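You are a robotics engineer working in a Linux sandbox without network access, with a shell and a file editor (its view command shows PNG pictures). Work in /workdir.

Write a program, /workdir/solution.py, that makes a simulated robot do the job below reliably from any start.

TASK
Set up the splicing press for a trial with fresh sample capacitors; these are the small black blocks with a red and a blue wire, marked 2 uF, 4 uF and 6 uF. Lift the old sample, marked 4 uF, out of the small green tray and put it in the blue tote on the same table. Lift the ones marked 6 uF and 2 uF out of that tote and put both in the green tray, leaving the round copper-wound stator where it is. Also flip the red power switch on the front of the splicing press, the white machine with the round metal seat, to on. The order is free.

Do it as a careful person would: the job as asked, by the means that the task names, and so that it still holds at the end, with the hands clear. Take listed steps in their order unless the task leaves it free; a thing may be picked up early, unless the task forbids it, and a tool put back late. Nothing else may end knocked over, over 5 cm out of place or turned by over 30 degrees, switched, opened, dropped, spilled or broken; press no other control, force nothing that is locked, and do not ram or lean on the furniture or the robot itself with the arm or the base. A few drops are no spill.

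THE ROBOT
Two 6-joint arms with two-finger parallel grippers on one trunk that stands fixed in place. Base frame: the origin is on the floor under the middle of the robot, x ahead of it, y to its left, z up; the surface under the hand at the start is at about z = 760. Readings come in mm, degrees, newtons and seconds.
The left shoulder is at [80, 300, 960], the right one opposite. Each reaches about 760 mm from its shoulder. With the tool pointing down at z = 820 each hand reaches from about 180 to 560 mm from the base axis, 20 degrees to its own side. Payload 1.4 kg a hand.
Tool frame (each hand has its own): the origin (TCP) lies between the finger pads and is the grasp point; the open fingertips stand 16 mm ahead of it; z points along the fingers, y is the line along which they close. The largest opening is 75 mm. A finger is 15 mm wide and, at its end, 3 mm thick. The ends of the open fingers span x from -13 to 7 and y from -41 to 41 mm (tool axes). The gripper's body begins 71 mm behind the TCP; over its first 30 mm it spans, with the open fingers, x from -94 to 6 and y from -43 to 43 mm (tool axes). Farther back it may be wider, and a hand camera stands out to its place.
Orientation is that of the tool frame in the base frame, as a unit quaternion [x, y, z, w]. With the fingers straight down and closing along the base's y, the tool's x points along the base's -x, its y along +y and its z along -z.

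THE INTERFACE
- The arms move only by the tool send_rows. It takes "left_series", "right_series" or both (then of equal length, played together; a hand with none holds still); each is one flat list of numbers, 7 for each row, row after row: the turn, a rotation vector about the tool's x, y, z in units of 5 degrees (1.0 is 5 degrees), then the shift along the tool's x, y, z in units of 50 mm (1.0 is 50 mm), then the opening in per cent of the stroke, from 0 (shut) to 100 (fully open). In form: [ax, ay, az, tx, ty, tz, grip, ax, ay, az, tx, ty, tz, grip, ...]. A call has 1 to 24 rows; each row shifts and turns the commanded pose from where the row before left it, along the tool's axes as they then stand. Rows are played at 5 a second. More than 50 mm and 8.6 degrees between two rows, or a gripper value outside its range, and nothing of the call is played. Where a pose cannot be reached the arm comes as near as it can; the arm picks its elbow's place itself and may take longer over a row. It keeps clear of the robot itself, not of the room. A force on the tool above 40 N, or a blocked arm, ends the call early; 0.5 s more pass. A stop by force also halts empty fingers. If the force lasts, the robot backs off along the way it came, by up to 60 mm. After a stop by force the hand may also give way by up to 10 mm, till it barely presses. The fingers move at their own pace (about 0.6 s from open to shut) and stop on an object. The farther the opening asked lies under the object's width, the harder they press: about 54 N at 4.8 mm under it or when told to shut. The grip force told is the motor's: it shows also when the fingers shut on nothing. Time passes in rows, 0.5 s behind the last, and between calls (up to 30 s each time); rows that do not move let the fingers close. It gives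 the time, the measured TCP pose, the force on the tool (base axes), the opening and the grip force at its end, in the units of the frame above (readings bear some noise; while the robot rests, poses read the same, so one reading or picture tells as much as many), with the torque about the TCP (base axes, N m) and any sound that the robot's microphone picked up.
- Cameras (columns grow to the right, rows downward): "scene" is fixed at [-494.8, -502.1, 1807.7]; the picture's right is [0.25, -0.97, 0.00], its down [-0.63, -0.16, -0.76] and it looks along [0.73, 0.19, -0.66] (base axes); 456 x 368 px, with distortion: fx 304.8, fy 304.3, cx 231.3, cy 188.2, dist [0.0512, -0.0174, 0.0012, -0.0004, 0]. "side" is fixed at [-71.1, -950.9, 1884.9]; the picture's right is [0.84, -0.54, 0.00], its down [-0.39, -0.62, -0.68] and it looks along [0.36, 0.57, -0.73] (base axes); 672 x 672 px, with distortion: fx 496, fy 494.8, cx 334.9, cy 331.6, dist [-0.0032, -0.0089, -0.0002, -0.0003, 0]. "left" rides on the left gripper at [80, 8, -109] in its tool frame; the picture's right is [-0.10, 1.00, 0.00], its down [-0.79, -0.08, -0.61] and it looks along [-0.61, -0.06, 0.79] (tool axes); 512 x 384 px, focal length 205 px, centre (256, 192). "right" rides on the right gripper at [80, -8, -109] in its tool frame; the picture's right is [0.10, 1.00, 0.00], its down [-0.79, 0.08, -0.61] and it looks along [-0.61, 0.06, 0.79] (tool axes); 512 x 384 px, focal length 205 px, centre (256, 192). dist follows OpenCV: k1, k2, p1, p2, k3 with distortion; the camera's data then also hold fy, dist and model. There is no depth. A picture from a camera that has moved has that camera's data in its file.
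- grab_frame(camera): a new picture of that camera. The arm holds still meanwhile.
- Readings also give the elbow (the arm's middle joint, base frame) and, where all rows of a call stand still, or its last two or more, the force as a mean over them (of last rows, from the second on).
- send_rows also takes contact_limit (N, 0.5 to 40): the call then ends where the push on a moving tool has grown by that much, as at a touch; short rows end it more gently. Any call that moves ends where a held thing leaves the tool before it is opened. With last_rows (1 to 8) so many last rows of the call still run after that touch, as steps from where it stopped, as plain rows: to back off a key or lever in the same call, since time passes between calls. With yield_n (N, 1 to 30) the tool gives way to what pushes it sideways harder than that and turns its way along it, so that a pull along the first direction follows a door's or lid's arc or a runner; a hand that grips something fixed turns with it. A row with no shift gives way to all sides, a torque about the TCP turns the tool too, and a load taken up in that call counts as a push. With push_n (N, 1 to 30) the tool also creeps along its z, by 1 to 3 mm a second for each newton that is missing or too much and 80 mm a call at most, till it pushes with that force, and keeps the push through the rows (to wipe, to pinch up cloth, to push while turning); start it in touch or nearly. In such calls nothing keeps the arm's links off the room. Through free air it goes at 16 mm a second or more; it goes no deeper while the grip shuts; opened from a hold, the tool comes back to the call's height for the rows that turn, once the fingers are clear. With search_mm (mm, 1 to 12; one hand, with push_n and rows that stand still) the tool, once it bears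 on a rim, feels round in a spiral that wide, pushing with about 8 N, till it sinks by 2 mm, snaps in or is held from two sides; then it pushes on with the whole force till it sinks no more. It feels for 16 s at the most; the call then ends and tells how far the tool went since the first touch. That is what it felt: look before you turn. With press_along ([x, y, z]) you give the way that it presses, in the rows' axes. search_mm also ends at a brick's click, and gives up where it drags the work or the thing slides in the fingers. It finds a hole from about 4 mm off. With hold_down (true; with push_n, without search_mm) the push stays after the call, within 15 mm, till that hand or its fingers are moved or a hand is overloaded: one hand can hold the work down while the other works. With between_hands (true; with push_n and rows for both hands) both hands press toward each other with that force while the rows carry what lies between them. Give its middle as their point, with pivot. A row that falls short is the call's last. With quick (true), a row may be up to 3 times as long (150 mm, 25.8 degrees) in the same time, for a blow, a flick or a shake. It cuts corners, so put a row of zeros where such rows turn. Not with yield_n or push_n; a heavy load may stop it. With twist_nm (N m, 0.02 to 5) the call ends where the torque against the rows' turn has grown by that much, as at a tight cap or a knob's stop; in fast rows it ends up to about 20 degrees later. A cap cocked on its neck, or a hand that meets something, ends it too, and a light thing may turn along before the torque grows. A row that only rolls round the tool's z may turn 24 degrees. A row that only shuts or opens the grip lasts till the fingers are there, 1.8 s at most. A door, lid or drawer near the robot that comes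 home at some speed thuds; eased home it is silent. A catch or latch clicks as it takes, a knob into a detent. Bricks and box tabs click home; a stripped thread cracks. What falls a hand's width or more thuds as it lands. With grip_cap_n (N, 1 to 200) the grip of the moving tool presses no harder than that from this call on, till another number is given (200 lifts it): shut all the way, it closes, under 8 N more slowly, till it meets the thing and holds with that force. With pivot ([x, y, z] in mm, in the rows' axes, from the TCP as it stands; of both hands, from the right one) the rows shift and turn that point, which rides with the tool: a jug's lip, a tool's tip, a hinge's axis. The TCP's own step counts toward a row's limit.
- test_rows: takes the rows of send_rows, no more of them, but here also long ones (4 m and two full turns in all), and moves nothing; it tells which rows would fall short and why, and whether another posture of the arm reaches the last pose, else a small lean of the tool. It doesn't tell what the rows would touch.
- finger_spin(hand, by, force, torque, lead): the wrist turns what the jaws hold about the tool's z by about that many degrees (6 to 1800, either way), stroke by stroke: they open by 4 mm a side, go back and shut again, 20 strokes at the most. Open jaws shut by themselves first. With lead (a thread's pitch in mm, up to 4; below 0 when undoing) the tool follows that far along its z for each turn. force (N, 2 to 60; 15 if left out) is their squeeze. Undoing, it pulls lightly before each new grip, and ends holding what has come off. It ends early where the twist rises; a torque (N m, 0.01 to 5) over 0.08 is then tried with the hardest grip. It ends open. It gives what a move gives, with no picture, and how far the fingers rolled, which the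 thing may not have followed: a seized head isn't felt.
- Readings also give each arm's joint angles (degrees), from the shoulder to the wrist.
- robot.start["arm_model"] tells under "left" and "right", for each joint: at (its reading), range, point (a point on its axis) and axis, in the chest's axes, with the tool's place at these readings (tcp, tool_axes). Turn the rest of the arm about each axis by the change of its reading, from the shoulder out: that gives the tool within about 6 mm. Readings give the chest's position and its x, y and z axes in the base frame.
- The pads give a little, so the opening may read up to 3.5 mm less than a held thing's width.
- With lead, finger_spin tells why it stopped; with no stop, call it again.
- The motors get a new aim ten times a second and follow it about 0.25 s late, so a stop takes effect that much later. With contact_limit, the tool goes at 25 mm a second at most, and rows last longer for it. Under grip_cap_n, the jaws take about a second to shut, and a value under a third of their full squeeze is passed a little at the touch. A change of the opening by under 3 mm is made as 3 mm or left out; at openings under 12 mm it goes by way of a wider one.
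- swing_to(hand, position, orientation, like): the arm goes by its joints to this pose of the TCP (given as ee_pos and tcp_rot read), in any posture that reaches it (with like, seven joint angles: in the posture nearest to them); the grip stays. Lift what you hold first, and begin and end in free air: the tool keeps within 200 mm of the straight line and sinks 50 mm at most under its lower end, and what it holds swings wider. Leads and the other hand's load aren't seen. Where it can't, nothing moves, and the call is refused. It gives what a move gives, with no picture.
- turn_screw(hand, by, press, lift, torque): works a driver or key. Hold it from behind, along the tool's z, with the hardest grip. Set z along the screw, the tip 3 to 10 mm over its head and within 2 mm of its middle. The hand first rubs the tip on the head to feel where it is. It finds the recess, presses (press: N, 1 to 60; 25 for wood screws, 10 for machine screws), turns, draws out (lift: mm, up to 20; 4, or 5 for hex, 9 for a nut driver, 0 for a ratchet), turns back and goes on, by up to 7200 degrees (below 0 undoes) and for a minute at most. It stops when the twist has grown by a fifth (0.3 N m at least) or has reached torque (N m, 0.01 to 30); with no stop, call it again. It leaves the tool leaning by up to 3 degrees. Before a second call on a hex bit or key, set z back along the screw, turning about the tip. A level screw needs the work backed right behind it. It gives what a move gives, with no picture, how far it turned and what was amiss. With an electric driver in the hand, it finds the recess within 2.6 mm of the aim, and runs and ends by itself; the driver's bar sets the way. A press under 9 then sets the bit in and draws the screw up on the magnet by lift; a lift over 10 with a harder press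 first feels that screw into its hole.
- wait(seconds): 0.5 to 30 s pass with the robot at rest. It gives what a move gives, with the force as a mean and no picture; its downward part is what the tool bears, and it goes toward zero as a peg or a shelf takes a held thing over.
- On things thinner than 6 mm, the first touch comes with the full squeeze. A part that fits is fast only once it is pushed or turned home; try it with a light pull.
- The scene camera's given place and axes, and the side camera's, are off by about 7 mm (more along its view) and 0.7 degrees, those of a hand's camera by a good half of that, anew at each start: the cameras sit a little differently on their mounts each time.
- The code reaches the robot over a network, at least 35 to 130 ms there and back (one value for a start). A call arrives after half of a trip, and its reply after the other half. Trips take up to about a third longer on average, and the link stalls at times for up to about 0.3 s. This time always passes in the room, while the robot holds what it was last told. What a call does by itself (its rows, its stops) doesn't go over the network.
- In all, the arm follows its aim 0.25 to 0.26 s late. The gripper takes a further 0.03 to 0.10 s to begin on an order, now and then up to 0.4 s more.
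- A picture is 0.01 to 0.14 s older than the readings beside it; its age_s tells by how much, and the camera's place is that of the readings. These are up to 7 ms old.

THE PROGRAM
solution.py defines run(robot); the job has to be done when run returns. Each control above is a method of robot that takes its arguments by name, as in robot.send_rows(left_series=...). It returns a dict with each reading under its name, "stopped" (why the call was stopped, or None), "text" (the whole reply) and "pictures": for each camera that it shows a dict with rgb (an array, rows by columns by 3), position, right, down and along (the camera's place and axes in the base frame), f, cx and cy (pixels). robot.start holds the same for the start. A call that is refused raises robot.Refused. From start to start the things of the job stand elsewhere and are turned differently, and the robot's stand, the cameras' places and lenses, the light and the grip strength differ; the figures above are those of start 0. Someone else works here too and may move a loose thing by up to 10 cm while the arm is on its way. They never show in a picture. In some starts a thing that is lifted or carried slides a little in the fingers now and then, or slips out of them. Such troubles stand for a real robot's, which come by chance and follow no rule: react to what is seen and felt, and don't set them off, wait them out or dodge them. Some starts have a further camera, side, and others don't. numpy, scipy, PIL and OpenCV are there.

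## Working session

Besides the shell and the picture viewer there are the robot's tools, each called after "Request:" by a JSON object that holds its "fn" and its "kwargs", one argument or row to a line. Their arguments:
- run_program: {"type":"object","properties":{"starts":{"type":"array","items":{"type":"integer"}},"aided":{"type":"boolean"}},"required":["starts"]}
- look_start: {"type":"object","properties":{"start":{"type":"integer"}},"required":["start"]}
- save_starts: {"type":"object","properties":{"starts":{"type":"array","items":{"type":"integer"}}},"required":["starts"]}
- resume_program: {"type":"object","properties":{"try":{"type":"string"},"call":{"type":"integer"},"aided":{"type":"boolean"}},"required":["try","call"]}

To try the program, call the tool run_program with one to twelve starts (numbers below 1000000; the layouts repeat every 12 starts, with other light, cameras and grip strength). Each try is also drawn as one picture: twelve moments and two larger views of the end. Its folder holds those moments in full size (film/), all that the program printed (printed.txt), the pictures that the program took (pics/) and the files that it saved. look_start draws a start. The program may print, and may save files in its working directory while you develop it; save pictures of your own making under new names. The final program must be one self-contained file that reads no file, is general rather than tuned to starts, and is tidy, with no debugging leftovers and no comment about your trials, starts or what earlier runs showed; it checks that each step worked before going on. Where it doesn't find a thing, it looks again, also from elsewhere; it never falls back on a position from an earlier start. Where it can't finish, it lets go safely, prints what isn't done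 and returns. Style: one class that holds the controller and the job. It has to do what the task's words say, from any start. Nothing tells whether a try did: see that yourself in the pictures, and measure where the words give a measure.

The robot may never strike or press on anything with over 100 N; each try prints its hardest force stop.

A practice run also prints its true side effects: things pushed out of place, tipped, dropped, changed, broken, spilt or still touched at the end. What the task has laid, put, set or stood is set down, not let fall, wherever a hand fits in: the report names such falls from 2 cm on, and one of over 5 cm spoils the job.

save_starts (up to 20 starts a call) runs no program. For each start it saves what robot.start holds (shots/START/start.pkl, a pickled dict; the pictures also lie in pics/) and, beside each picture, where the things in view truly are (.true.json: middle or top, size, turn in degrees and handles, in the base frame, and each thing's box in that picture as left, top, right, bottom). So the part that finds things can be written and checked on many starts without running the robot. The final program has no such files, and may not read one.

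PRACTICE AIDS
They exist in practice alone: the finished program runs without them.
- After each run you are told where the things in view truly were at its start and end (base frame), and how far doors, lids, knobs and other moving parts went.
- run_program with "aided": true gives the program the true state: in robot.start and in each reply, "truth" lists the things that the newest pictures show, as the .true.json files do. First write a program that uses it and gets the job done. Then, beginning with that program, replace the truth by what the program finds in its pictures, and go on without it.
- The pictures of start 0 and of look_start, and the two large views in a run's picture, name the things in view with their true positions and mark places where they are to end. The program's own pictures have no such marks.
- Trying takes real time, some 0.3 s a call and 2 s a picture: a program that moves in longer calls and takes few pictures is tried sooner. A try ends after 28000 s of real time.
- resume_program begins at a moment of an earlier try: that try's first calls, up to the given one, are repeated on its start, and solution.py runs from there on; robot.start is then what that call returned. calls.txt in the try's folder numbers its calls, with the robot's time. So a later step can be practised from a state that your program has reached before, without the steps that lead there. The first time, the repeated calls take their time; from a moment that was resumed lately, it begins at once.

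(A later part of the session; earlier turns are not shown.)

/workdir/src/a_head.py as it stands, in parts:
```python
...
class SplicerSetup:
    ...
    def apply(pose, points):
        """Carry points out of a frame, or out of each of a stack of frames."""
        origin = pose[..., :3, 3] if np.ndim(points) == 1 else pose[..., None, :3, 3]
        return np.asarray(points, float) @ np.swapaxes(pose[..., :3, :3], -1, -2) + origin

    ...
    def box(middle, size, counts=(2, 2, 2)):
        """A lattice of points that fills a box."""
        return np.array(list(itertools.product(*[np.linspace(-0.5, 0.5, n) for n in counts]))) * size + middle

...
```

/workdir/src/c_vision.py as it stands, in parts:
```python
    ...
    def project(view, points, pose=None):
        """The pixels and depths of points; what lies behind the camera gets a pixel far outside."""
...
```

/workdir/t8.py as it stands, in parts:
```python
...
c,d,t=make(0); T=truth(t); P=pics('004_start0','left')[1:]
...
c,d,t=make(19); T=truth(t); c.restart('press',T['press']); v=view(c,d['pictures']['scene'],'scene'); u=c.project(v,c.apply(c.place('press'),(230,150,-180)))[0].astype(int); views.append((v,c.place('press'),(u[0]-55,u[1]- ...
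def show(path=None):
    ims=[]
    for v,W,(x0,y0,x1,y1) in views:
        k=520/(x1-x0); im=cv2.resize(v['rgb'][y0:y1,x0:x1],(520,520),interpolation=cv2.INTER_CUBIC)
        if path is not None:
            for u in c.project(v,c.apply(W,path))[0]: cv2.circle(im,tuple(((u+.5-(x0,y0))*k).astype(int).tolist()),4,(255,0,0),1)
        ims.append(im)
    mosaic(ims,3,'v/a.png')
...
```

```bash
cd /workdir && cat src/d_find.py; cat off.py ed.py ov.py t8.py
```

```text
    # ---------------------------------------------------------------- finding things

    def crate_candidates(self, name, views):
        """The footprints within the arm's reach that show most of a crate's colour, the best first."""
        length, width, height, _ = self.CRATES[name]
        cell = 8.0
        axis = np.arange(-840, 840.1, cell)
        foot = self.links[self.CARRIER]["foot"]
        x, y = np.meshgrid(foot[0] + axis, foot[1] + axis)
        layers = []
        for z in (self.TABLE + 5, self.TABLE + height - 5):
            points = np.stack([x, y, np.full_like(x, z)], -1)
            looks = np.array([self.seen(view, name, points) for view in views])
            for look, view in zip(looks, views):
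                look[self.hidden(view, points.reshape(-1, 3), set(self.CRATES) - {name}).reshape(x.shape)] = np.nan
            weights = np.array([1.0 if "hand" in view else 0.3 for view in views])[:, None, None] * np.isfinite(looks)
            layers.append(np.nansum((looks - 0.45) * weights, 0) / (weights.sum(0) + 0.2))
        evidence = np.minimum(*layers).astype(np.float32)
        half = int(np.hypot(length, width) / 2 / cell) + 3
        u, v = np.meshgrid(*[cell * np.arange(-half, half + 1)] * 2)
        ranking = []
        for yaw in np.arange(0.0, 180.0, 4.0):
            cos, sin = np.cos(np.radians(yaw)), np.sin(np.radians(yaw))
            outside = np.maximum(np.abs(u * cos + v * sin) - length / 2, np.abs(v * cos - u * sin) - width / 2)
            footprint = np.clip(0.5 - outside / cell, 0, 1) * np.where(outside < -24, 0.4, 1.0)
            score = cv2.filter2D(evidence, -1, footprint / footprint.sum(), borderType=cv2.BORDER_CONSTANT)
            spot = np.argmax(score)
            ranking.append((score.flat[spot], x.flat[spot], y.flat[spot], self.TABLE, yaw))
        candidates = []
        for score, *place in sorted(ranking, reverse=True):
            if score > 0 and all(abs((place[3] - other[3] + 90) % 180 - 90) > 15 for other in candidates):
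                candidates.append(place)
        return candidates[:4]

    def search_crate(self, name, views, scene):
        """Find a crate in these pictures: of its last place and the likely ones, the one whose outline fits best."""
        candidates = [self.estimate[self.index[name]]] * (name in self.found) + self.crate_candidates(name, views + [scene])
        before = best = (self.estimate, self.covariance)
        merit = 12
        for candidate in candidates:
            self.estimate, self.covariance = (each.copy() for each in before)
            self.restart(name, candidate)
            tally = np.zeros(2)
            for view in views:
                self.register(view, [name])
                tally += view["tally"][name]
            self.note("  search", name, np.array(candidate), self.estimate[self.index[name]], tally)  # DEV
            if tally @ (2, -1) > merit:
                merit, best = tally @ (2, -1), (self.estimate, self.covariance)
                if tally[0] > 0.85 * tally[1]:
                    break
        self.estimate, self.covariance = best
        if best is before:
            raise self.Trouble(f"the {name} is not in sight")
        self.found.add(name)

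    def stator_points(self, middle):
        return self.cylinder(middle, self.STATOR, 2)

    def find_stator(self, view):
        """Find the round thing in the tote that is rich in copper; keep its last place if it doesn't show."""
        length, width = np.array(self.CRATES["tote"][:2]) - 16
        counts = (int(length / 3), int(width / 3), 1)
        points = self.apply(self.place("tote"), self.box((0, 0, self.STATOR[2] - 4), (length, width, 0), counts))
        copper = np.nan_to_num(self.seen(view, "copper", points)) * ~self.hidden(view, points, ["tote"])
        density = cv2.GaussianBlur(copper.reshape(counts[:2]), (0, 0), 9, borderType=cv2.BORDER_CONSTANT)
        if density.max() < 0.08:
            return
        middle = np.r_[points[np.argmax(density), :2], self.FLOOR + self.STATOR[2] / 2]
        change, _, tally = self.fit(self.against_ground(view, middle, 65),
                                    [("stator", self.stator_points(middle), "grey", ["tote"])],
                                    lambda shift: (view["pose"], {"stator": self.frame((*shift, 0))}), 100 * np.eye(2))
        if tally["stator"][0] >= 20 or self.stator is None or np.linalg.norm(middle - self.stator) > 35:
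            self.stator = middle + (*change, 0)

    def crate_at(self, point, margin=0.0):
        for name in self.found.intersection(self.CRATES):
            local = self.apply(np.linalg.inv(self.place(name)), point)
            if np.all(np.abs(local[..., :2]) < np.array(self.CRATES[name][:2]) / 2 - margin):
                return name
        return None

    def ground(self, point):
        return self.FLOOR if self.crate_at(point) else self.TABLE

    def block_match(self, view, pose):
        """How much greyer the picture is inside a block's outline than around it, and how much of it shows."""
        _, pixels, normals = self.outline(view, self.apply(pose, self.box((0, 0, 0), self.BLOCK)), self.CRATES)
        if len(pixels) < 16:
            return 0.0, 0.0
        grey, middle = self.colour(view, "grey"), pixels.mean(0)
        inside = self.sample(grey, np.vstack([pixels - 2 * normals, (pixels + middle) / 2]))
        return self.mean(inside) - self.mean(self.sample(grey, pixels + 2.5 * normals), 1.0), len(pixels) / 48

    def fit_block(self, view, pose, spread):
        """Move a block's pose, within this spread of turn and shift, until its outline fits the picture."""
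        shapes = [("block", self.box((0, 0, 0), self.BLOCK), "grey", self.CRATES)]
        change, _, tally = self.fit(view, shapes, lambda twist: (view["pose"], {"block": self.twisted(pose, twist)}),
                                    np.diag(np.square(spread)))
        pose = self.twisted(pose, change)
        match, shown = self.block_match(view, pose)
        return {"pose": pose, "match": match, "shown": shown, "agree": tally["block"][0] / max(tally["block"][1], 1)}

    def block_at(self, view, pixel):
        """The best fitting block round a pixel, in any of the ways in which it can rest."""
        eye, ray = view["pose"][:3, 3], self.ray(view, pixel)
        fits = []
        for rest in self.RESTS:
            lying = self.turn("xy", rest)
            half = np.abs(lying[2]) @ self.BLOCK / 2
            height = self.ground(eye + ray * (self.FLOOR + half - eye[2]) / ray[2]) + half
            poses = [self.frame(eye + ray * (height - eye[2]) / ray[2], self.turn("z", yaw) @ lying)
                     for yaw in range(0, 180, 15)]
            matches = [self.block_match(view, pose)[0] for pose in poses]
            if max(matches) < 0.2:
                break
            for pose in (poses[np.argmax(matches)], poses[np.argmax(matches) - 6]):
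                fits.append(self.fit_block(view, pose, (0.3, 0.3, 10, 5, 5, 1.0)))
                fits[-1]["score"] = fits[-1]["match"] + 0.5 * fits[-1]["agree"] - 0.05 * any(rest)
                self.read_mark(view, fits[-1])
                fits[-1]["score"] += 0.2 * fits[-1]["marked"]
            if any(fit["marked"] and fit["agree"] > 0.7 for fit in fits):
                break
        return max(fits, key=lambda fit: fit["score"], default=None)

    def mark_image(self, digit, blur):
        """The mark as it shows on a block, at two pixels a mm."""
        image = np.zeros((36, 72), np.uint8)
        for stroke in self.STROKES[digit] + self.STROKES["uF"]:
            points = (np.array(stroke) * (1, -1) + (18, 18)) * 2 - 0.5
            cv2.polylines(image, [np.round(16 * points).astype(np.int32)], False, 255, 3, cv2.LINE_AA, 4)
        return cv2.GaussianBlur(image.astype(np.float32), (0, 0), sigmaX=blur[0], sigmaY=blur[1])

    def read_mark(self, view, part):
        """Look for the mark on a block; turn its pose so that it reads upright, and give its number if plain."""
        part.update(marked=False, number=None)
        if part["pose"][2, 2] < 0.7:
            return
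        x, y = np.meshgrid(np.arange(-21.75, 22, 0.5), np.arange(22.75, -5, -0.5))
        face = np.stack([x, y, np.full_like(x, self.BLOCK[2] / 2)], -1)
        white = np.where(view["blind"], np.nan, np.min(view["rgb"], axis=-1)).astype(np.float32)
        best = 0.6
        for pose in [part["pose"] @ self.frame(rotation=self.turn("z", yaw)) for yaw in (0, 180)]:
            pixels = self.project(view, self.apply(pose, face))[0]
            patch = self.sample(white, pixels)
            if np.isnan(patch[10:46, 8:80]).mean() > 0.1:
                continue
            whole = np.isfinite(patch[10:46, 8:36]).all()
            patch = np.nan_to_num(patch, nan=float(np.nanmedian(patch)))
            blur = [0.8 / np.linalg.norm(pixels[0, 0] - other) for other in (pixels[0, 1], pixels[1, 0])]
            marks = {digit: self.mark_image(digit, blur) for digit in (2, 4, 6)}
            scores = np.max([cv2.matchTemplate(patch, mark, cv2.TM_CCOEFF_NORMED) for mark in marks.values()], axis=0)
            if scores.max() > best:
                best = scores.max()
                row, column = np.unravel_index(np.argmax(scores), scores.shape)
                figure = patch[max(row - 1, 0):row + 37, max(column - 1, 0):column + 27]
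                ranks = sorted((cv2.matchTemplate(figure, mark[:, :26], cv2.TM_CCOEFF_NORMED).max(), digit)
                               for digit, mark in marks.items())
                plain = whole and max(blur) < 2.6 and ranks[2][0] > 0.75 and 1 - ranks[1][0] > 1.5 * (1 - ranks[2][0])
                part.update(pose=pose, marked=True, number=ranks[2][1] if plain else None)

    def wire_match(self, view, pose):
        """How plainly a red line runs out of the block where this pose has its wires."""
        points = self.apply(pose, self.box((0, 46, 2), (34, 32, 0), (35, 9, 1)))
        if abs(pose[2, 0]) > 0.7:
            points = self.apply(pose, self.box((0, 46, 0), (34, 32, 0), (35, 9, 1))[:, ::-1])
        redness = self.seen(view, "wire", points)
        block = self.cover(view, self.apply(pose, self.box((0, 0, 0), self.BLOCK)), 1).astype(np.float32)
        redness[self.hidden(view, points, self.CRATES) | (self.sample(block, self.project(view, points)[0]) > 0)] = np.nan
        rows = [row for row in redness.reshape(35, 9).T if np.isfinite(row).mean() > 0.7]
        return float(np.median([np.nanmax(row) - np.nanmedian(row) for row in rows])) if len(rows) > 2 else 0.0

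    def find_parts(self, view):
        """All capacitors that a hand's picture shows."""
        if self.stator is not None:
            view = dict(view, maps={}, blind=view["blind"] | self.cover(view, self.stator_points(self.stator), 2))
        eye = view["pose"][:3, 3]
        black = cv2.morphologyEx((self.colour(view, "black") > 0.5).astype(np.uint8), cv2.MORPH_CLOSE, np.ones((5, 5)))
        depth = cv2.GaussianBlur(cv2.distanceTransform(np.pad(black, 1), cv2.DIST_L2, 5)[1:-1, 1:-1], (0, 0), 2.0)
        peaks = np.argwhere((depth == cv2.dilate(depth, np.ones((13, 13)))) & (depth > 3))
        parts = []
        for row, column in sorted(peaks, key=lambda peak: -depth[tuple(peak)]):
            ray = self.ray(view, (column, row))
            distance = (eye[2] - self.FLOOR - 13) / max(-ray[2], 1e-3)
            point = eye + distance * ray
            if (not 8 < depth[row, column] * distance * (ray @ view["pose"][:3, 2]) / view["f"] < 36
                    or np.linalg.norm((point - self.links[self.CARRIER]["foot"])[:2]) > 780
                    or any(np.linalg.norm(point - part["pose"][:3, 3]) < 24 for part in parts)):
                continue
            part = self.block_at(self.against_ground(view, point, 42), (column, row))
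            if part is None or part["match"] < 0.45 or part["agree"] < 0.45:
                continue
            part["wired"] = part["marked"]
            if not part["marked"]:
                ways = [part["pose"], self.twisted(part["pose"], np.array([0, 0, 180.0, 0, 0, 0]))]
                wires = [self.wire_match(view, pose) for pose in ways]
                part.update(pose=ways[np.argmax(wires)], wired=max(wires) > 0.12)
            if part["wired"] or self.crate_at(point):
                part["quality"] = part["score"] + part["shown"] + 0.3 * part["wired"] - distance / 1000
                parts.append(part)
        return parts

    def search_press(self, view):
        """Find the panel with a red lever, a green and a black button in a row, and a display above them."""
        rays = {}
        for look in ("red", "green"):
            _, _, stats, middles = cv2.connectedComponentsWithStats((self.colour(view, look) > 0.5).astype(np.uint8))
            rays[look] = [self.ray(view, middle) for middle, stat in zip(middles[1:], stats[1:]) if 10 < stat[4] < 3000]
        lever, button = self.lever(False).mean(0), np.array(self.BUTTONS["green"][0])
        dark = [self.box(self.DISPLAY[0], (76, 0, 12), (9, 1, 3)), self.box(self.BUTTONS["black"][0], (8, 0, 8))]
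        light = self.box(self.DISPLAY[0], (128, 0, 66), (9, 1, 2))
        best = (0.45, None)
        for red, green in itertools.product(rays["red"], rays["green"]):
            if not 0.85 < red @ green < 0.998:
                continue
            for yaw in np.degrees(np.arctan2(red[1], red[0])) - 90 + np.arange(-60, 61, 7.5):
                rotation = self.turn("z", yaw)
                pair, span = np.column_stack([-red, green]), rotation @ (button - lever)
                ranges = np.linalg.lstsq(pair, span, rcond=None)[0]
                if not 120 < ranges[1] < 900 or np.linalg.norm(pair @ ranges - span) > 22:
                    continue
                pose = self.frame(view["pose"][:3, 3] + ranges[1] * green - rotation @ button, rotation)
                display, black, panel = (self.mean(self.seen(view, "dark", self.apply(pose, points)), 0.3)
                                         for points in (*dark, light))
                if 0.7 * display + 0.3 * black - panel > best[0]:
                    best = (0.7 * display + 0.3 * black - panel, (*pose[:3, 3], yaw))
        if best[1] is not None:
            self.restart("press", best[1])
            if not self.register(view, ["press"]):
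                self.found.add("press")

    def lever_is_on(self, view):
        """Whether the red lever points up (True) or down (False); None if the picture doesn't tell."""
        red = self.colour(view, "red")
        up, down = (self.cover(view, self.apply(self.place("press"), self.lever(on))) for on in (True, False))
        lead = self.mean(red[up & ~down]) - self.mean(red[down & ~up])
        return None if abs(lead) < 0.25 else bool(lead > 0)

from tools import *
import time
from scipy.spatial.transform import Rotation as Rot
np.set_printoptions(suppress=True,linewidth=170,precision=1)
ns={}; exec(''.join(open(f).read() for f in sorted(glob.glob('src/[a-y]_*.py'))),ns); S=ns['SplicerSetup']
class Fake:
    class Refused(Exception): pass
    def __init__(s,d): s.start=d
    def grab_frame(s,camera): return {'pictures':{camera:s.next}}
def make(s):
    d,t=load(s); f=Fake(d); c=S(f)
    for h in('left','right'): f.next=d['pictures'][h]; c.snap(h)
    return c,d,t
def view(c,p,cam=None,width=0):
    cam=cam or p['camera']; c.robot.next=p
    if cam in('left','right'): c.state[cam+'_width']=width
    return c.snap(cam)
def truth(t):
    o={}
    for n,k in(('tote','blue tote'),('tray','green pass tray')):
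        x=[x for x in t if x['name']==k and 'top' in x][0]; o[n]=np.array(x['top'][:2]+[760,x['yaw']])
    sw=thing(t,'splicing press power switch')
    if sw: o['press']=np.array(sw[0]['pivot']+[-135])
    o['caps']=[S.frame(x['centre'],S.turn('z',x['yaw']))@S.frame((0,-26,0)) for x in thing(t,'box capacitor')]
    o['stator']=np.array(thing(t,'unspliced stator')[0]['centre'])
    return o
def perr(c,T,n):
    e=c.estimate[c.index[n]]-T[n]; e[3]=(e[3]+90)%180-90; return e
def draw(c,v,names=(),parts=()):
    im=v['rgb'].copy()
    b=v['blind'].astype(np.uint8); im[(b-cv2.erode(b,np.ones((3,3))))>0]=(255,0,255)
    L=[(c.apply(c.place(n),so),cr) for n in names for _,so,_,cr in c.shapes(n)]
    if 'press' in names: L.append((c.apply(c.place('press'),c.lever(False)),()))
    for p in parts: L+=[(c.apply(p['pose'],c.box((0,0,0),c.BLOCK)),()),(c.apply(p['pose'],c.box(*c.WIRES)),())]
    for so,cr in L:
        for u,w in c.outline(v,so,cr)[1]: im[int(round(w)),int(round(u))]=(255,255,0)
    return im
def snaps(run):
    """list of (call, camera, caller, controller, picture)"""
    st,calls=pickle.load(open(f'runs/{run}/rec.pkl','rb')); files=[f for f in sorted(glob.glob(f'runs/{run}/pics/*.png')) if '/000_' not in f]
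    out=[]
    for (n,cam,who,blob),f in zip(pickle.load(open(f'runs/{run}/snaps.pkl','rb')),files):
        p=dict(calls[n-1][2]['pictures'][cam]); p['rgb']=np.array(Image.open(f).convert('RGB')); assert cam in f
        c=S(Fake(st)); c.__dict__.update(pickle.loads(blob)); c.robot.next=p; out.append((n,cam,who,c))
    return out
S.note=lambda s,*a: None; S.note_view=lambda s,*a: None
import glob
def rep(old,new):
    hits=[f for f in glob.glob('src/*.py') if old in open(f).read()]
    assert len(hits)==1 and open(hits[0]).read().count(old)==1,(hits,old[:80])
    s=open(hits[0]).read(); open(hits[0],'w').write(s.replace(old,new))
def meth(name,new):
    import re
    for f in glob.glob('src/[a-y]_*.py'):
        s=open(f).read()
        m=re.search(r'(    @staticmethod\n)?    def '+name+r'\(.*?(?=\n    def |\n    @|\n    # ---|\n\ndef |\Z)',s,re.S)
        if m:
            open(f,'w').write(s[:m.start()]+new.strip('\n')+'\n'+('\n' if m.end()==len(s) else '')+s[m.end():] if new.strip() else s[:m.start()]+s[m.end()+1:]); return
    raise KeyError(name)
import sys
from tools import *
ims=[]
for a in sys.argv[1:]:
    if '_' in a: run=a
    else: ims.append(np.array(Image.open(f'runs/{run}/ov{int(a):02d}.jpg')))
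mosaic(ims,min(3,len(ims)),'v/a.png')
from off import *
views=[]
c,d,t=make(0); T=truth(t); P=pics('004_start0','left')[1:]
v=view(c,P[0]); c.search_press(v); views.append((v,c.place('press'),(260,0,400,140)))
c.restart('press',T['press']); views.append((view(c,d['pictures']['side'],'side'),c.place('press'),(370,60,670,360)))
for s,i,cr in((11,7,(312,184,512,384)),):
    c,d,t=make(s); T=truth(t); P=pics(f'003_start{s}','right')[1:]; c.mat=c.mat_hue([view(c,P[5])])
    for n in('tote','tray'):
        c.restart(n,T[n]); c.found.add(n); k=c.index[n]; c.covariance[k,k]=[.3,.3,.1,.1]
    c.restart('press',T['press'])
    for j in(5,4,6,i): v=view(c,P[j]); c.register(v,c.CRATES)
    views.append((v,c.place('press'),cr))
for run,cr in(('007_start19',(0,120,200,320)),('007_start8',(0,120,200,320))):
    n,cam,who,c=snaps(run)[1]; v=c.snap(cam); c.register(v,['press']); views.append((v,c.place('press'),cr))
c,d,t=make(19); T=truth(t); c.restart('press',T['press']); v=view(c,d['pictures']['scene'],'scene'); u=c.project(v,c.apply(c.place('press'),(230,150,-180)))[0].astype(int); views.append((v,c.place('press'),(u[0]-55,u[1]-55,u[0]+55,u[1]+55)))
def show(path=None):
    ims=[]
    for v,W,(x0,y0,x1,y1) in views:
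        k=520/(x1-x0); im=cv2.resize(v['rgb'][y0:y1,x0:x1],(520,520),interpolation=cv2.INTER_CUBIC)
        if path is not None:
            for u in c.project(v,c.apply(W,path))[0]: cv2.circle(im,tuple(((u+.5-(x0,y0))*k).astype(int).tolist()),4,(255,0,0),1)
        ims.append(im)
    mosaic(ims,3,'v/a.png')
if __name__=='__main__': show(np.array([(235,150,-285.)]))
```

```bash
cd /workdir && cat > t9.py <<'E'
from t8 import *
px=[[(395,177),(330,188),(255,230),(228,290),(220,400),(222,500)],[(603,448),(620,458),(650,445),(700,395),(750,330),(800,255),(850,170),(890,90),(918,0)],[(1503,207),(1475,190),(1420,208),(1390,250),(1384,330),(1393,440),(1405,520)],[(145,825),(165,855),(220,865),(290,850),(350,820)],[(808,700),(825,735),(870,750),(920,747),(960,735)],[(1220,1012),(1255,1000),(1282,955),(1282,885)]]
G=S.box((250,250,-120),(400,500,600),(81,101,121))
D=[]
for i,(v,W,(x0,y0,x1,y1)) in enumerate(views):
    k=520/(x1-x0); p=(np.array(px[i])-(520*(i%3),520*(i//3)))/k+(x0,y0)-.5
    p=np.vstack([np.linspace(a,b,12) for a,b in zip(p[:-1],p[1:])])
    u,dep=c.project(v,c.apply(W,G))
    from scipy.spatial import cKDTree
    D.append(cKDTree(p).query(u)[0]*dep/v['f'])
    print(i,c.apply(np.linalg.inv(W),v['pose'][:3,3]))
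D=np.array(D)
sc=np.sort(D,0)[:3].sum(0)
for z in range(-400,180,20):
    m=np.abs(G[:,2]-z)<3
    j=np.flatnonzero(m)[np.argmin(sc[m])]; print(G[j],sc[j].round(1),D[:,j])
E
python t9.py
```

```text
0 [ 224.1 -490.1 -237.6]
1 [1137.7   84.   639.9]
2 [ 562.3    2.1 -146.8]
3 [ -86.4 -222.5  -72.4]
4 [ -79.9 -222.3  -28.8]
5 [-210.9 -779.5  409.4]
[ 190.  185. -400.] 21.3 [ 81.3  76.2 147.8   3.4   8.2   9.6]
[ 170.  160. -380.] 14.7 [57.9 38.9 98.3  5.7  4.7  4.2]
[ 160.  135. -360.] 9.2 [38.4  8.  55.9  1.9  2.5  4.7]
[ 160.  105. -340.] 4.9 [20.1  0.5 22.4  2.2  2.1 14.5]
[ 160.   90. -320.] 2.4 [ 0.7 14.9  3.1  0.3  1.4 14.2]
[ 210.  130. -300.] 3.0 [ 5.7  1.  16.2  1.2  0.7 21.4]
[ 215.  140. -280.] 3.9 [ 1.5  2.4 10.8  1.7  0.7 19.1]
[ 215.  145. -260.] 3.0 [ 3.1 11.   0.9  0.8  1.3 15.4]
[ 170.   85. -240.] 3.1 [49.2 62.5 75.   1.3  1.2  0.6]
[ 165.   85. -220.] 8.5 [ 55.2  79.8 103.3   1.8   0.6   6.1]
[ 215.  185. -200.] 12.6 [ 3.7  7.2  1.8 73.8 75.5 75. ]
[ 215.  200. -180.] 23.3 [  1.6   2.1  19.6 102.6 102.3 100. ]
[ 215.  210. -160.] 51.0 [  1.7   0.9  48.4 128.7 126.4 122.4]
[ 215.  220. -140.] 81.6 [  2.6   1.3  77.7 154.9 150.5 144.9]
[ 215.  225. -120.] 112.1 [  2.8   2.4 106.9 178.6 171.9 164.6]
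[ 450.    0. -100.] -485.4 [ 256.   103.9 -845.3  326.8  322.6  313.2]
[450.   0. -80.] -2686.3 [  262.9    99.4 -3048.6   339.3   333.2   319.7]
[450.   0. -60.] -4883.9 [  271.2    96.7 -5251.8   352.7   344.7   327. ]
[450.   0. -40.] -7078.2 [  280.8    96.1 -7455.1   366.9   356.8   335. ]
[450.   0. -20.] -9269.3 [  291.5    97.5 -9658.4   382.    369.5   343.7]
[450.   0.  -0.] -11457.5 [   303.2    101.  -11861.6    397.6    382.9    353. ]
[450.   0.  20.] -13642.9 [   315.7    106.2 -14064.9    413.9    396.7    362.9]
[450.   0.  40.] -15826.1 [   329.1    112.9 -16268.1    430.7    411.     373.4]
[450.   0.  60.] -18007.2 [   343.2    121.  -18471.4    448.     425.8    384.3]
[450.   0.  80.] -20186.7 [   357.9    130.1 -20674.6    465.6    440.9    395.7]
[450.   0. 100.] -22364.8 [   373.2    140.  -22877.9    483.6    456.3    407.6]
[450.   0. 120.] -24541.7 [   388.9    150.6 -25081.2    502.     472.1    419.9]
[450.   0. 140.] -26717.7 [   405.     161.7 -27284.4    520.6    488.1    432.5]
[450.   0. 160.] -28892.8 [   421.6    173.3 -29487.7    539.6    504.4    445.6]
```

```bash
cd /workdir && cat > t9.py <<'E'
from t8 import *
from scipy.optimize import least_squares
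from scipy.interpolate import CubicSpline
px=[[(395,177),(330,188),(255,230),(228,290),(220,400),(222,500)],[(603,448),(620,458),(650,445),(700,395),(750,330),(800,255),(850,170),(890,90),(918,0)],[(1503,207),(1475,190),(1420,208),(1390,250),(1384,330),(1393,440),(1405,520)],[(145,825),(165,855),(220,865),(290,850),(350,820)],[(808,700),(825,735),(870,750),(920,747),(960,735)],[(1220,1012),(1255,1000),(1282,955),(1282,885)]]
P=[]
for i,(v,W,(x0,y0,x1,y1)) in enumerate(views):
    k=520/(x1-x0); P.append((np.array(px[i])-(520*(i%3),520*(i//3)))/k+(x0,y0)-.5)
K0=np.array([(160,85,-310),(190,110,-320),(215,145,-270),(215,190,-190),(215,225,-110),(215,260,-30)],float)
def curve(K): return CubicSpline(np.arange(6),K.reshape(6,3))(np.linspace(0,5,400))
def res(K):
    C=curve(K); r=[]
    for p,(v,W,_) in zip(P,views):
        u,dep=c.project(v,c.apply(W,C))
        d=np.linalg.norm(u[None]-p[:,None],axis=-1)*dep/v['f']
        r+=list(d.min(1))
    return np.r_[r,0.05*(K-K0.ravel())]
s=least_squares(res,K0.ravel(),loss='soft_l1',f_scale=3,diff_step=1e-2)
print(s.x.reshape(6,3)); print(s.fun[:-18]); print(curve(s.x)[::20])
show(curve(s.x)[::16])
E
python t9.py
```

```text
[[  32.5  110.6 -312.4]
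 [ 179.5   97.3 -314.2]
 [ 216.1  147.9 -264. ]
 [ 218.2  182.1 -192.6]
 [ 214.4  227.1 -127.4]
 [ 133.3  335.9  243.4]]
[ 0.9  2.3  3.2  1.2  0.3  0.5  0.2  8.3 10.3  1.5  1.3  2.9  3.1  2.7 98.8  1.8  1.3  1.9  2.7  4.8  1.9  3.3  0.8  6.4  1.1  0.5  3.   0.9  5.1  1.4  0.2  1.1  3.1
  3.1 18.1 15. ]
[[  32.5  110.6 -312.4]
 [  84.2   95.4 -318.3]
 [ 125.1   89.3 -320.4]
 [ 156.5   90.5 -319. ]
 [ 179.7   97.4 -314.2]
 [ 196.   108.3 -306.1]
 [ 206.6  121.5 -294.9]
 [ 212.9  135.3 -280.6]
 [ 216.2  148.1 -263.6]
 [ 217.5  158.6 -244.3]
 [ 217.9  167.2 -224.5]
 [ 217.9  174.8 -206.4]
 [ 218.3  182.3 -192.3]
 [ 219.4  190.6 -182.7]
 [ 220.   200.3 -172.7]
 [ 218.8  212.4 -155.9]
 [ 214.1  227.8 -125.9]
 [ 204.5  247.1  -76.5]
 [ 188.5  271.4   -1.3]
 [ 164.7  301.4  106. ]]
```

View /workdir/v/a.png

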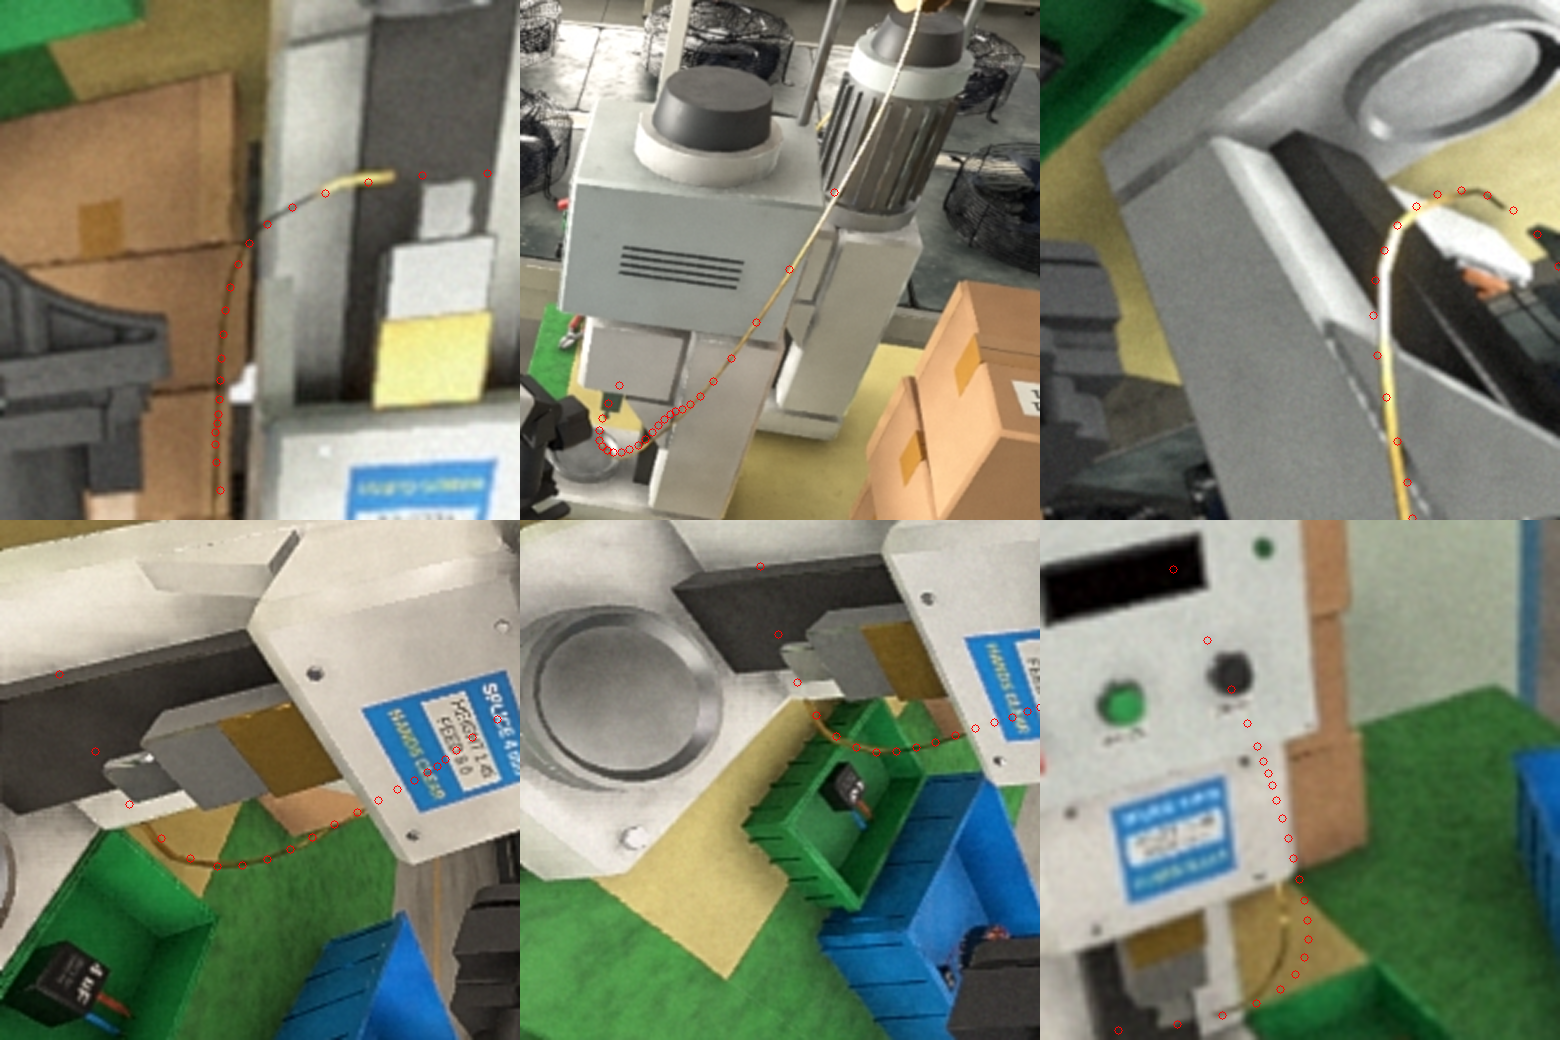

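```bash
cd /workdir && cat runs/007_start1/log.txt | cut -c1-170 | grep -v "  part\|search" | head -120; cat t4.py
```

```text
  4.0 switch left 3.7 0.0 10.0 90.0
  7.7 view 4 left [ 605.7  -4.3 1200.6] {'press': [172, 178]} False [ 4.7 -97.4 -40.3] #1
  9.1 view 6 left [ 638.8 -26.1 1212.3] {'press': [131, 135]} False [ -6.1 -59.2 -28.8] #2
 11.1   settle [ 1. -2.9 -4.4] 0.7 [-11.5  7.2 -4.1]
 11.9   settle [ 0.1 0.1 -0.2] 0.6 [-8.2 6. -1.8]
 11.9 view 9 left [ 667.5 -63.1 1207.9] {'press': [135, 146]} False [ -2.4 -13.1 -33.5] #3
 13.8   settle [-2.2 0.4 18. ] 3.0 [-16.1 10.9 -7.4]
      call 11 ['heard: click']
 14.6   settle [-1.2 -0.1 0.4] 3.3 [-12.6  6.8 -6.8]
 14.6 view 12 left [ 668.3 -62.7 1240.6] {'press': [110, 110]} True [ -2.9 -12.7 -1.3] #4
 16.5 switch left 7.3 0.0 10.0 90.0
 17.6 view 15 left [ 612.3 -11. 1202.3] {'press': [159, 172]} True [ 0.3 -88.8 -39.6] #5
 31.5 view 25 right [ 268.3 -458.5 1057.3] {'tote': [48, 50], 'tray': [32, 36]} #6
 31.5 view 25 right [ 317.7 -351. 1056.4] {'tote': [38, 38], 'tray': [26, 35]} #7
 31.5 view 25 right [ 172.5 -535.3 1056.2] {'tote': [50, 52], 'tray': [24, 26]} #8
 31.5 grasp 37.2 [180.  0.  7. 14.  9. 30.  0.]
 37.6 view 27 right [ 567.3 -459.1 922.6] {'tote': [28, 40], 'tray': [44, 59]} #9
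 37.6 grasp 26.6 [180.  0.  7.  0.  9. 30.  0.]
 40.4   settle [-1.5 2.5 -7.5] 0.8 [ 8.3 -4.  1.9]
 41.2   settle [ 5.4 -1. 13.6] 0.9 [10.8 -5.  0.1]
 42.1   settle [ -4.8  1.2 -14.8] 1.2 [-13.7  4.3 -0.2]
 42.9   settle [ 5.5 -1.7 17.6] 1.2 [ 0. -1. -0.2]
 53.0 view 39 right [ 267.5 -457. 1059.2] {'tote': [46, 50], 'tray': [33, 43]} #10
 53.0 view 39 right [ 316.2 -353.4 1060. ] {'tote': [39, 39], 'tray': [24, 36]} #11
 53.0 view 39 right [ 172.8 -532.8 1056.8] {'tote': [50, 53], 'tray': [24, 29]} #12
 53.0 grasp 53.9 [180. -10. 14. 14. -9. 30.  0.]
 59.2 view 41 right [ 574.5 -469.3 932.8] {'tote': [36, 44], 'tray': [47, 58]} #13
 59.2 grasp 26.2 [180.  0.  7.  0.  9. 30. 60.]
 62.6   settle [ 0.5 0.1 -4.6] 0.4 [-8.8 3.5 -0.3]
 62.6 view 43 right [ 595.8 -449.9 832.4] {'tote': [11, 12], 'tray': [45, 62]} #14
 62.6 grasp 11.0 [180.  0.  7.  0.  9. 30.  0.]
 63.9   settle [-2.1 0.2 -6.3] 0.8 [ 7.1 -1.9 0.8]
 64.7   settle [ 4. -1.6 12.2] 0.9 [10.1 -3.7 -0.3]
 65.7   settle [ -4.9  2.1 -16.8] 1.4 [ 3.5 -1.6 1.6]
 66.5   settle [ 6.6 -2.5 22.4] 1.5 [11.8 -3.4 -1.1]
 68.0   settle [-2.9 0.2 -8.8] 0.9 [-5.5 1.9 1.9]
 68.8   settle [ 2.2 -0.9 5.4] 0.4 [1.5 0.5 0.8]
 69.7   settle [ 0.9 -0.8 1.3] 0.4 [-13.1  4.6  0.1]
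 71.3 gripped 38.5 58.6
 73.9 place 13.5 [ 28. -53.3] 90 0 0
 76.2 view 54 right [ 366.6 -508.2 924.2] {'tote': [69, 88], 'tray': [19, 23]} #15
 76.2 place 3.2 [ 28. -53.3] 90 0 0
 78.6   settle [-1.1 1.1 -4.1] 0.6 [0.7 0.8 0.7]
 78.6 view 56 right [ 375.3 -512.9 833. ] {'tote': [62, 73], 'tray': [16, 24]} #16
 78.6 place 1.8 [ 28. -53.3] 90 0 0
 79.6   settle [-0.  0.2 -1.8] 0.3 [-2.4 2.2 1. ]
 81.3   settle [-1.3 0.8 -5.8] 0.5 [-2.7 1.4 2.5]
 82.1   settle [-1.3 1.2 -5.1] 0.6 [-0.1 -0.5 5.8]
 82.9   settle [-1.8 0.7 -4.6] 0.6 [ 1.7 -2.  8.2]
 83.8   settle [-1.6 0.5 -3.8] 1.4 [ 1.2 -2.2 10.7]
 87.6 view 64 right [ 370.7 -507.4 920.1] {'tote': [69, 92], 'tray': [15, 24]} #17
 87.6 grasp 33.9 [180. -10.  7.  0.  9. 30.  0.]
100.7 view 67 right [ 205.5 -584.6 924.4] {'tote': [59, 68], 'tray': [0, 0]} #18
100.7 grasp 37.7 [180. 10.  0.  0.  0. 30.  0.]
109.4   settle [-1.  0.9 -2.8] 0.7 [-1.7 -0.8 2.2]
109.4 view 69 right [ 215.2 -573.1 831.6] {'tote': [22, 23], 'tray': [0, 0]} #19
109.4 grasp 26.5 [180. 10.  0.  0.  0. 30.  0.]
110.9   settle [ 1.1 -1.2 -0.3] 0.3 [-3.9 4.1 0.2]
112.5   settle [-1.5 1.1 -3.5] 0.7 [-0.1 -1.  2.5]
113.3   settle [ 0.5 0.4 -0.3] 0.6 [0.2 0.4 2.3]
114.9 gripped 37.0 59.1
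117.5 place 100.6 [30. -9.] 270 18 0
121.2 view 76 right [ 530.6 -462.8 927.4] {'tote': [40, 43], 'tray': [40, 46]} #20
121.2 place 89.6 [30. -9.] 270 18 0
123.8   settle [-2.4 -2.3 -5.2] 0.7 [ 5.6 -1.6 1.1]
124.6   settle [ 1. -0.6 2.3] 0.6 [ 2.6 -0.1 0.8]
124.6 view 79 right [ 531.1 -464.7 830.1] {'tote': [33, 51], 'tray': [42, 62]} #21
124.6 place 88.7 [30. -0.] 270 18 0
125.9   settle [-1.5 -3.5 5.3] 0.6 [-4.4 1.3 -0.9]
126.7   settle [ 2.3 -0.2 4.1] 1.0 [ 5.9 -1.6 -2. ]
127.6   settle [ 1.8 -0.1 0.5] 1.2 [-1.2 1.6 -2.1]
129.4   settle [-1.9 -1.3 -4.8] 0.5 [0.5 0. 1.2]
130.2   settle [-0.8 -0.6 0. ] 0.5 [0.6 0.1 1.8]
133.9 view 87 right [ 522. -470.5 917.4] {'tote': [46, 46], 'tray': [37, 45]} #22
133.9 grasp 48.9 [180. -10.  7.  0.  9. 30. 60.]
140.4 view 89 right [ 297.7 -641.7 924.4] {'tote': [31, 42], 'tray': [4, 6]} #23
140.4 grasp 49.5 [ 0. -20.  0.  0. -9. 30.  0.]
149.6 view 92 right [ 353.5 -658.6 934.2] {'tote': [48, 48], 'tray': [0, 0]} #24
149.6 grasp 38.4 [ 0. -20.  0.  0. -9. 30.  0.]
152.9   settle [-4.  1.6 -8.3] 1.3 [ 0.2 -0.2 2. ]
153.8   settle [ 0.5 -2.5 4.2] 0.6 [ 2.8 -2.3 0.4]
153.8 view 95 right [ 351.7 -658.1 822.9] {'tote': [19, 22], 'tray': [0, 0]} #25
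153.8 grasp 115.0 [180. -20.  7. -14.  9. 30.  0.]
160.8 view 98 right [ 375.1 -577.2 924.1] {'tote': [45, 45], 'tray': [16, 16]} #26
160.8 grasp 60.1 [180. -20.  0.  0.  0. 12.  0.]
169.0 view 100 right [ 381.3 -583.8 931.5] {'tote': [33, 47], 'tray': [10, 11]} #27
169.0 grasp 60.3 [180. -10.  0.  0.  0. 12.  0.]
174.2   settle [-0.8 1.3 -7.2] 0.7 [ 0.3 -0.4 2.3]
175.1   settle [0.1 0.4 0.3] 0.7 [-1.5 0.3 3. ]
175.1 view 103 right [ 380.6 -580.2 827.1] {'tote': [21, 25], 'tray': [0, 0]} #28
175.1 grasp 63.7 [180. -10.  0.  0.  9. 12.  0.]
178.8   settle [ 0.2 -0.7 -0.8] 0.3 [ 3. -3.3 -1.2]
180.4   settle [-3.9 1.4 -6.4] 0.9 [-0.6 -0.1 1.8]
181.2   settle [ 0.8 -1.5 2.4] 0.8 [ 0.7 -2.  0.8]
182.0   settle [ 1.5 -1.9 2.6] 0.4 [-2.8 4.2 0.7]
182.9   settle [-0.8 0.5 -1.7] 0.6 [-2.8 3.2 0.4]
184.4 gripped 37.2 58.7
187.0 place 38.5 [-45. -0.] 270 12 0
189.3 view 112 right [ 548.5 -520.5 929.4] {'tote': [41, 41], 'tray': [23, 27]} #29
189.3 place 28.3 [-45. -0.] 270 12 0
191.6   settle [ 2.  0. -2.7] 0.6 [ 4.3 -2.1 -0.2]
191.6 view 114 right [ 572.2 -527.9 835. ] {'tote': [44, 47], 'tray': [16, 18]} #30
191.6 place 26.9 [-45. -0.] 270 12 0
192.8   settle [ 0.9 -3.1 2.2] 0.8 [11.4 -5.3 -0.1]
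194.5   settle [-1.6 -0.7 -8.5] 0.5 [0.5 0.7 1. ]
195.3   settle [-0.1 -0.5 -2.4] 0.5 [ 6.9 -3.3 3.6]
199.6 view 120 right [ 545.7 -520.6 914.2] {'tote': [45, 45], 'tray': [23, 29]} #31
206.6 view 127 right [ 265.3 -459.8 1060.5] {'tote': [44, 48], 'tray': [33, 40]} #32
206.6 view 127 right [ 316.5 -353.6 1060.4] {'tote': [38, 39], 'tray': [26, 36]} #33
206.6 view 127 right [ 169.4 -534.9 1059. ] {'tote': [50, 53], 'tray': [22, 24]} #34
cpu 43 calls 127
from off import *
import sys
S.note=lambda s,*a: print('   ',*[np.array(x) if isinstance(x,(list,float)) else x for x in a],end='')
for s in map(int,sys.argv[1:]):
    c,d,t=make(s); T=truth(t); print(s)
    for n in('tote','tray','press'): c.restart(n,T[n]); c.found.add(n)
    c.stator=T['stator']*(1,1,0)+(0,0,789)
    c.parts=[dict(pose=p,goal=g) for p,g in zip(T['caps'],('tote','tray','tray'))]

    for p in list(c.parts):
        t0=time.time()
        try: w=38;way,op,load=c.plan_grasp(p,{})
        except S.Trouble as e: print(e); continue
        cl=c.arm_clearance('right',way,op,c.obstacles(p)).min()
        c.parts=[q for q in c.parts if q is not p]; c.held=dict(p,load=load,width=w)
        w2,cost=c.plan_place(c.held,load,p['goal']); c.held=None
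        print('      clear %.0f %.0f  t %.1f'%(cl,c.arm_clearance('right',w2,w+14,c.obstacles()).min(),time.time()-t0))
        c.parts.append(dict(pose=w2[0]@load,goal=p['goal']))
```

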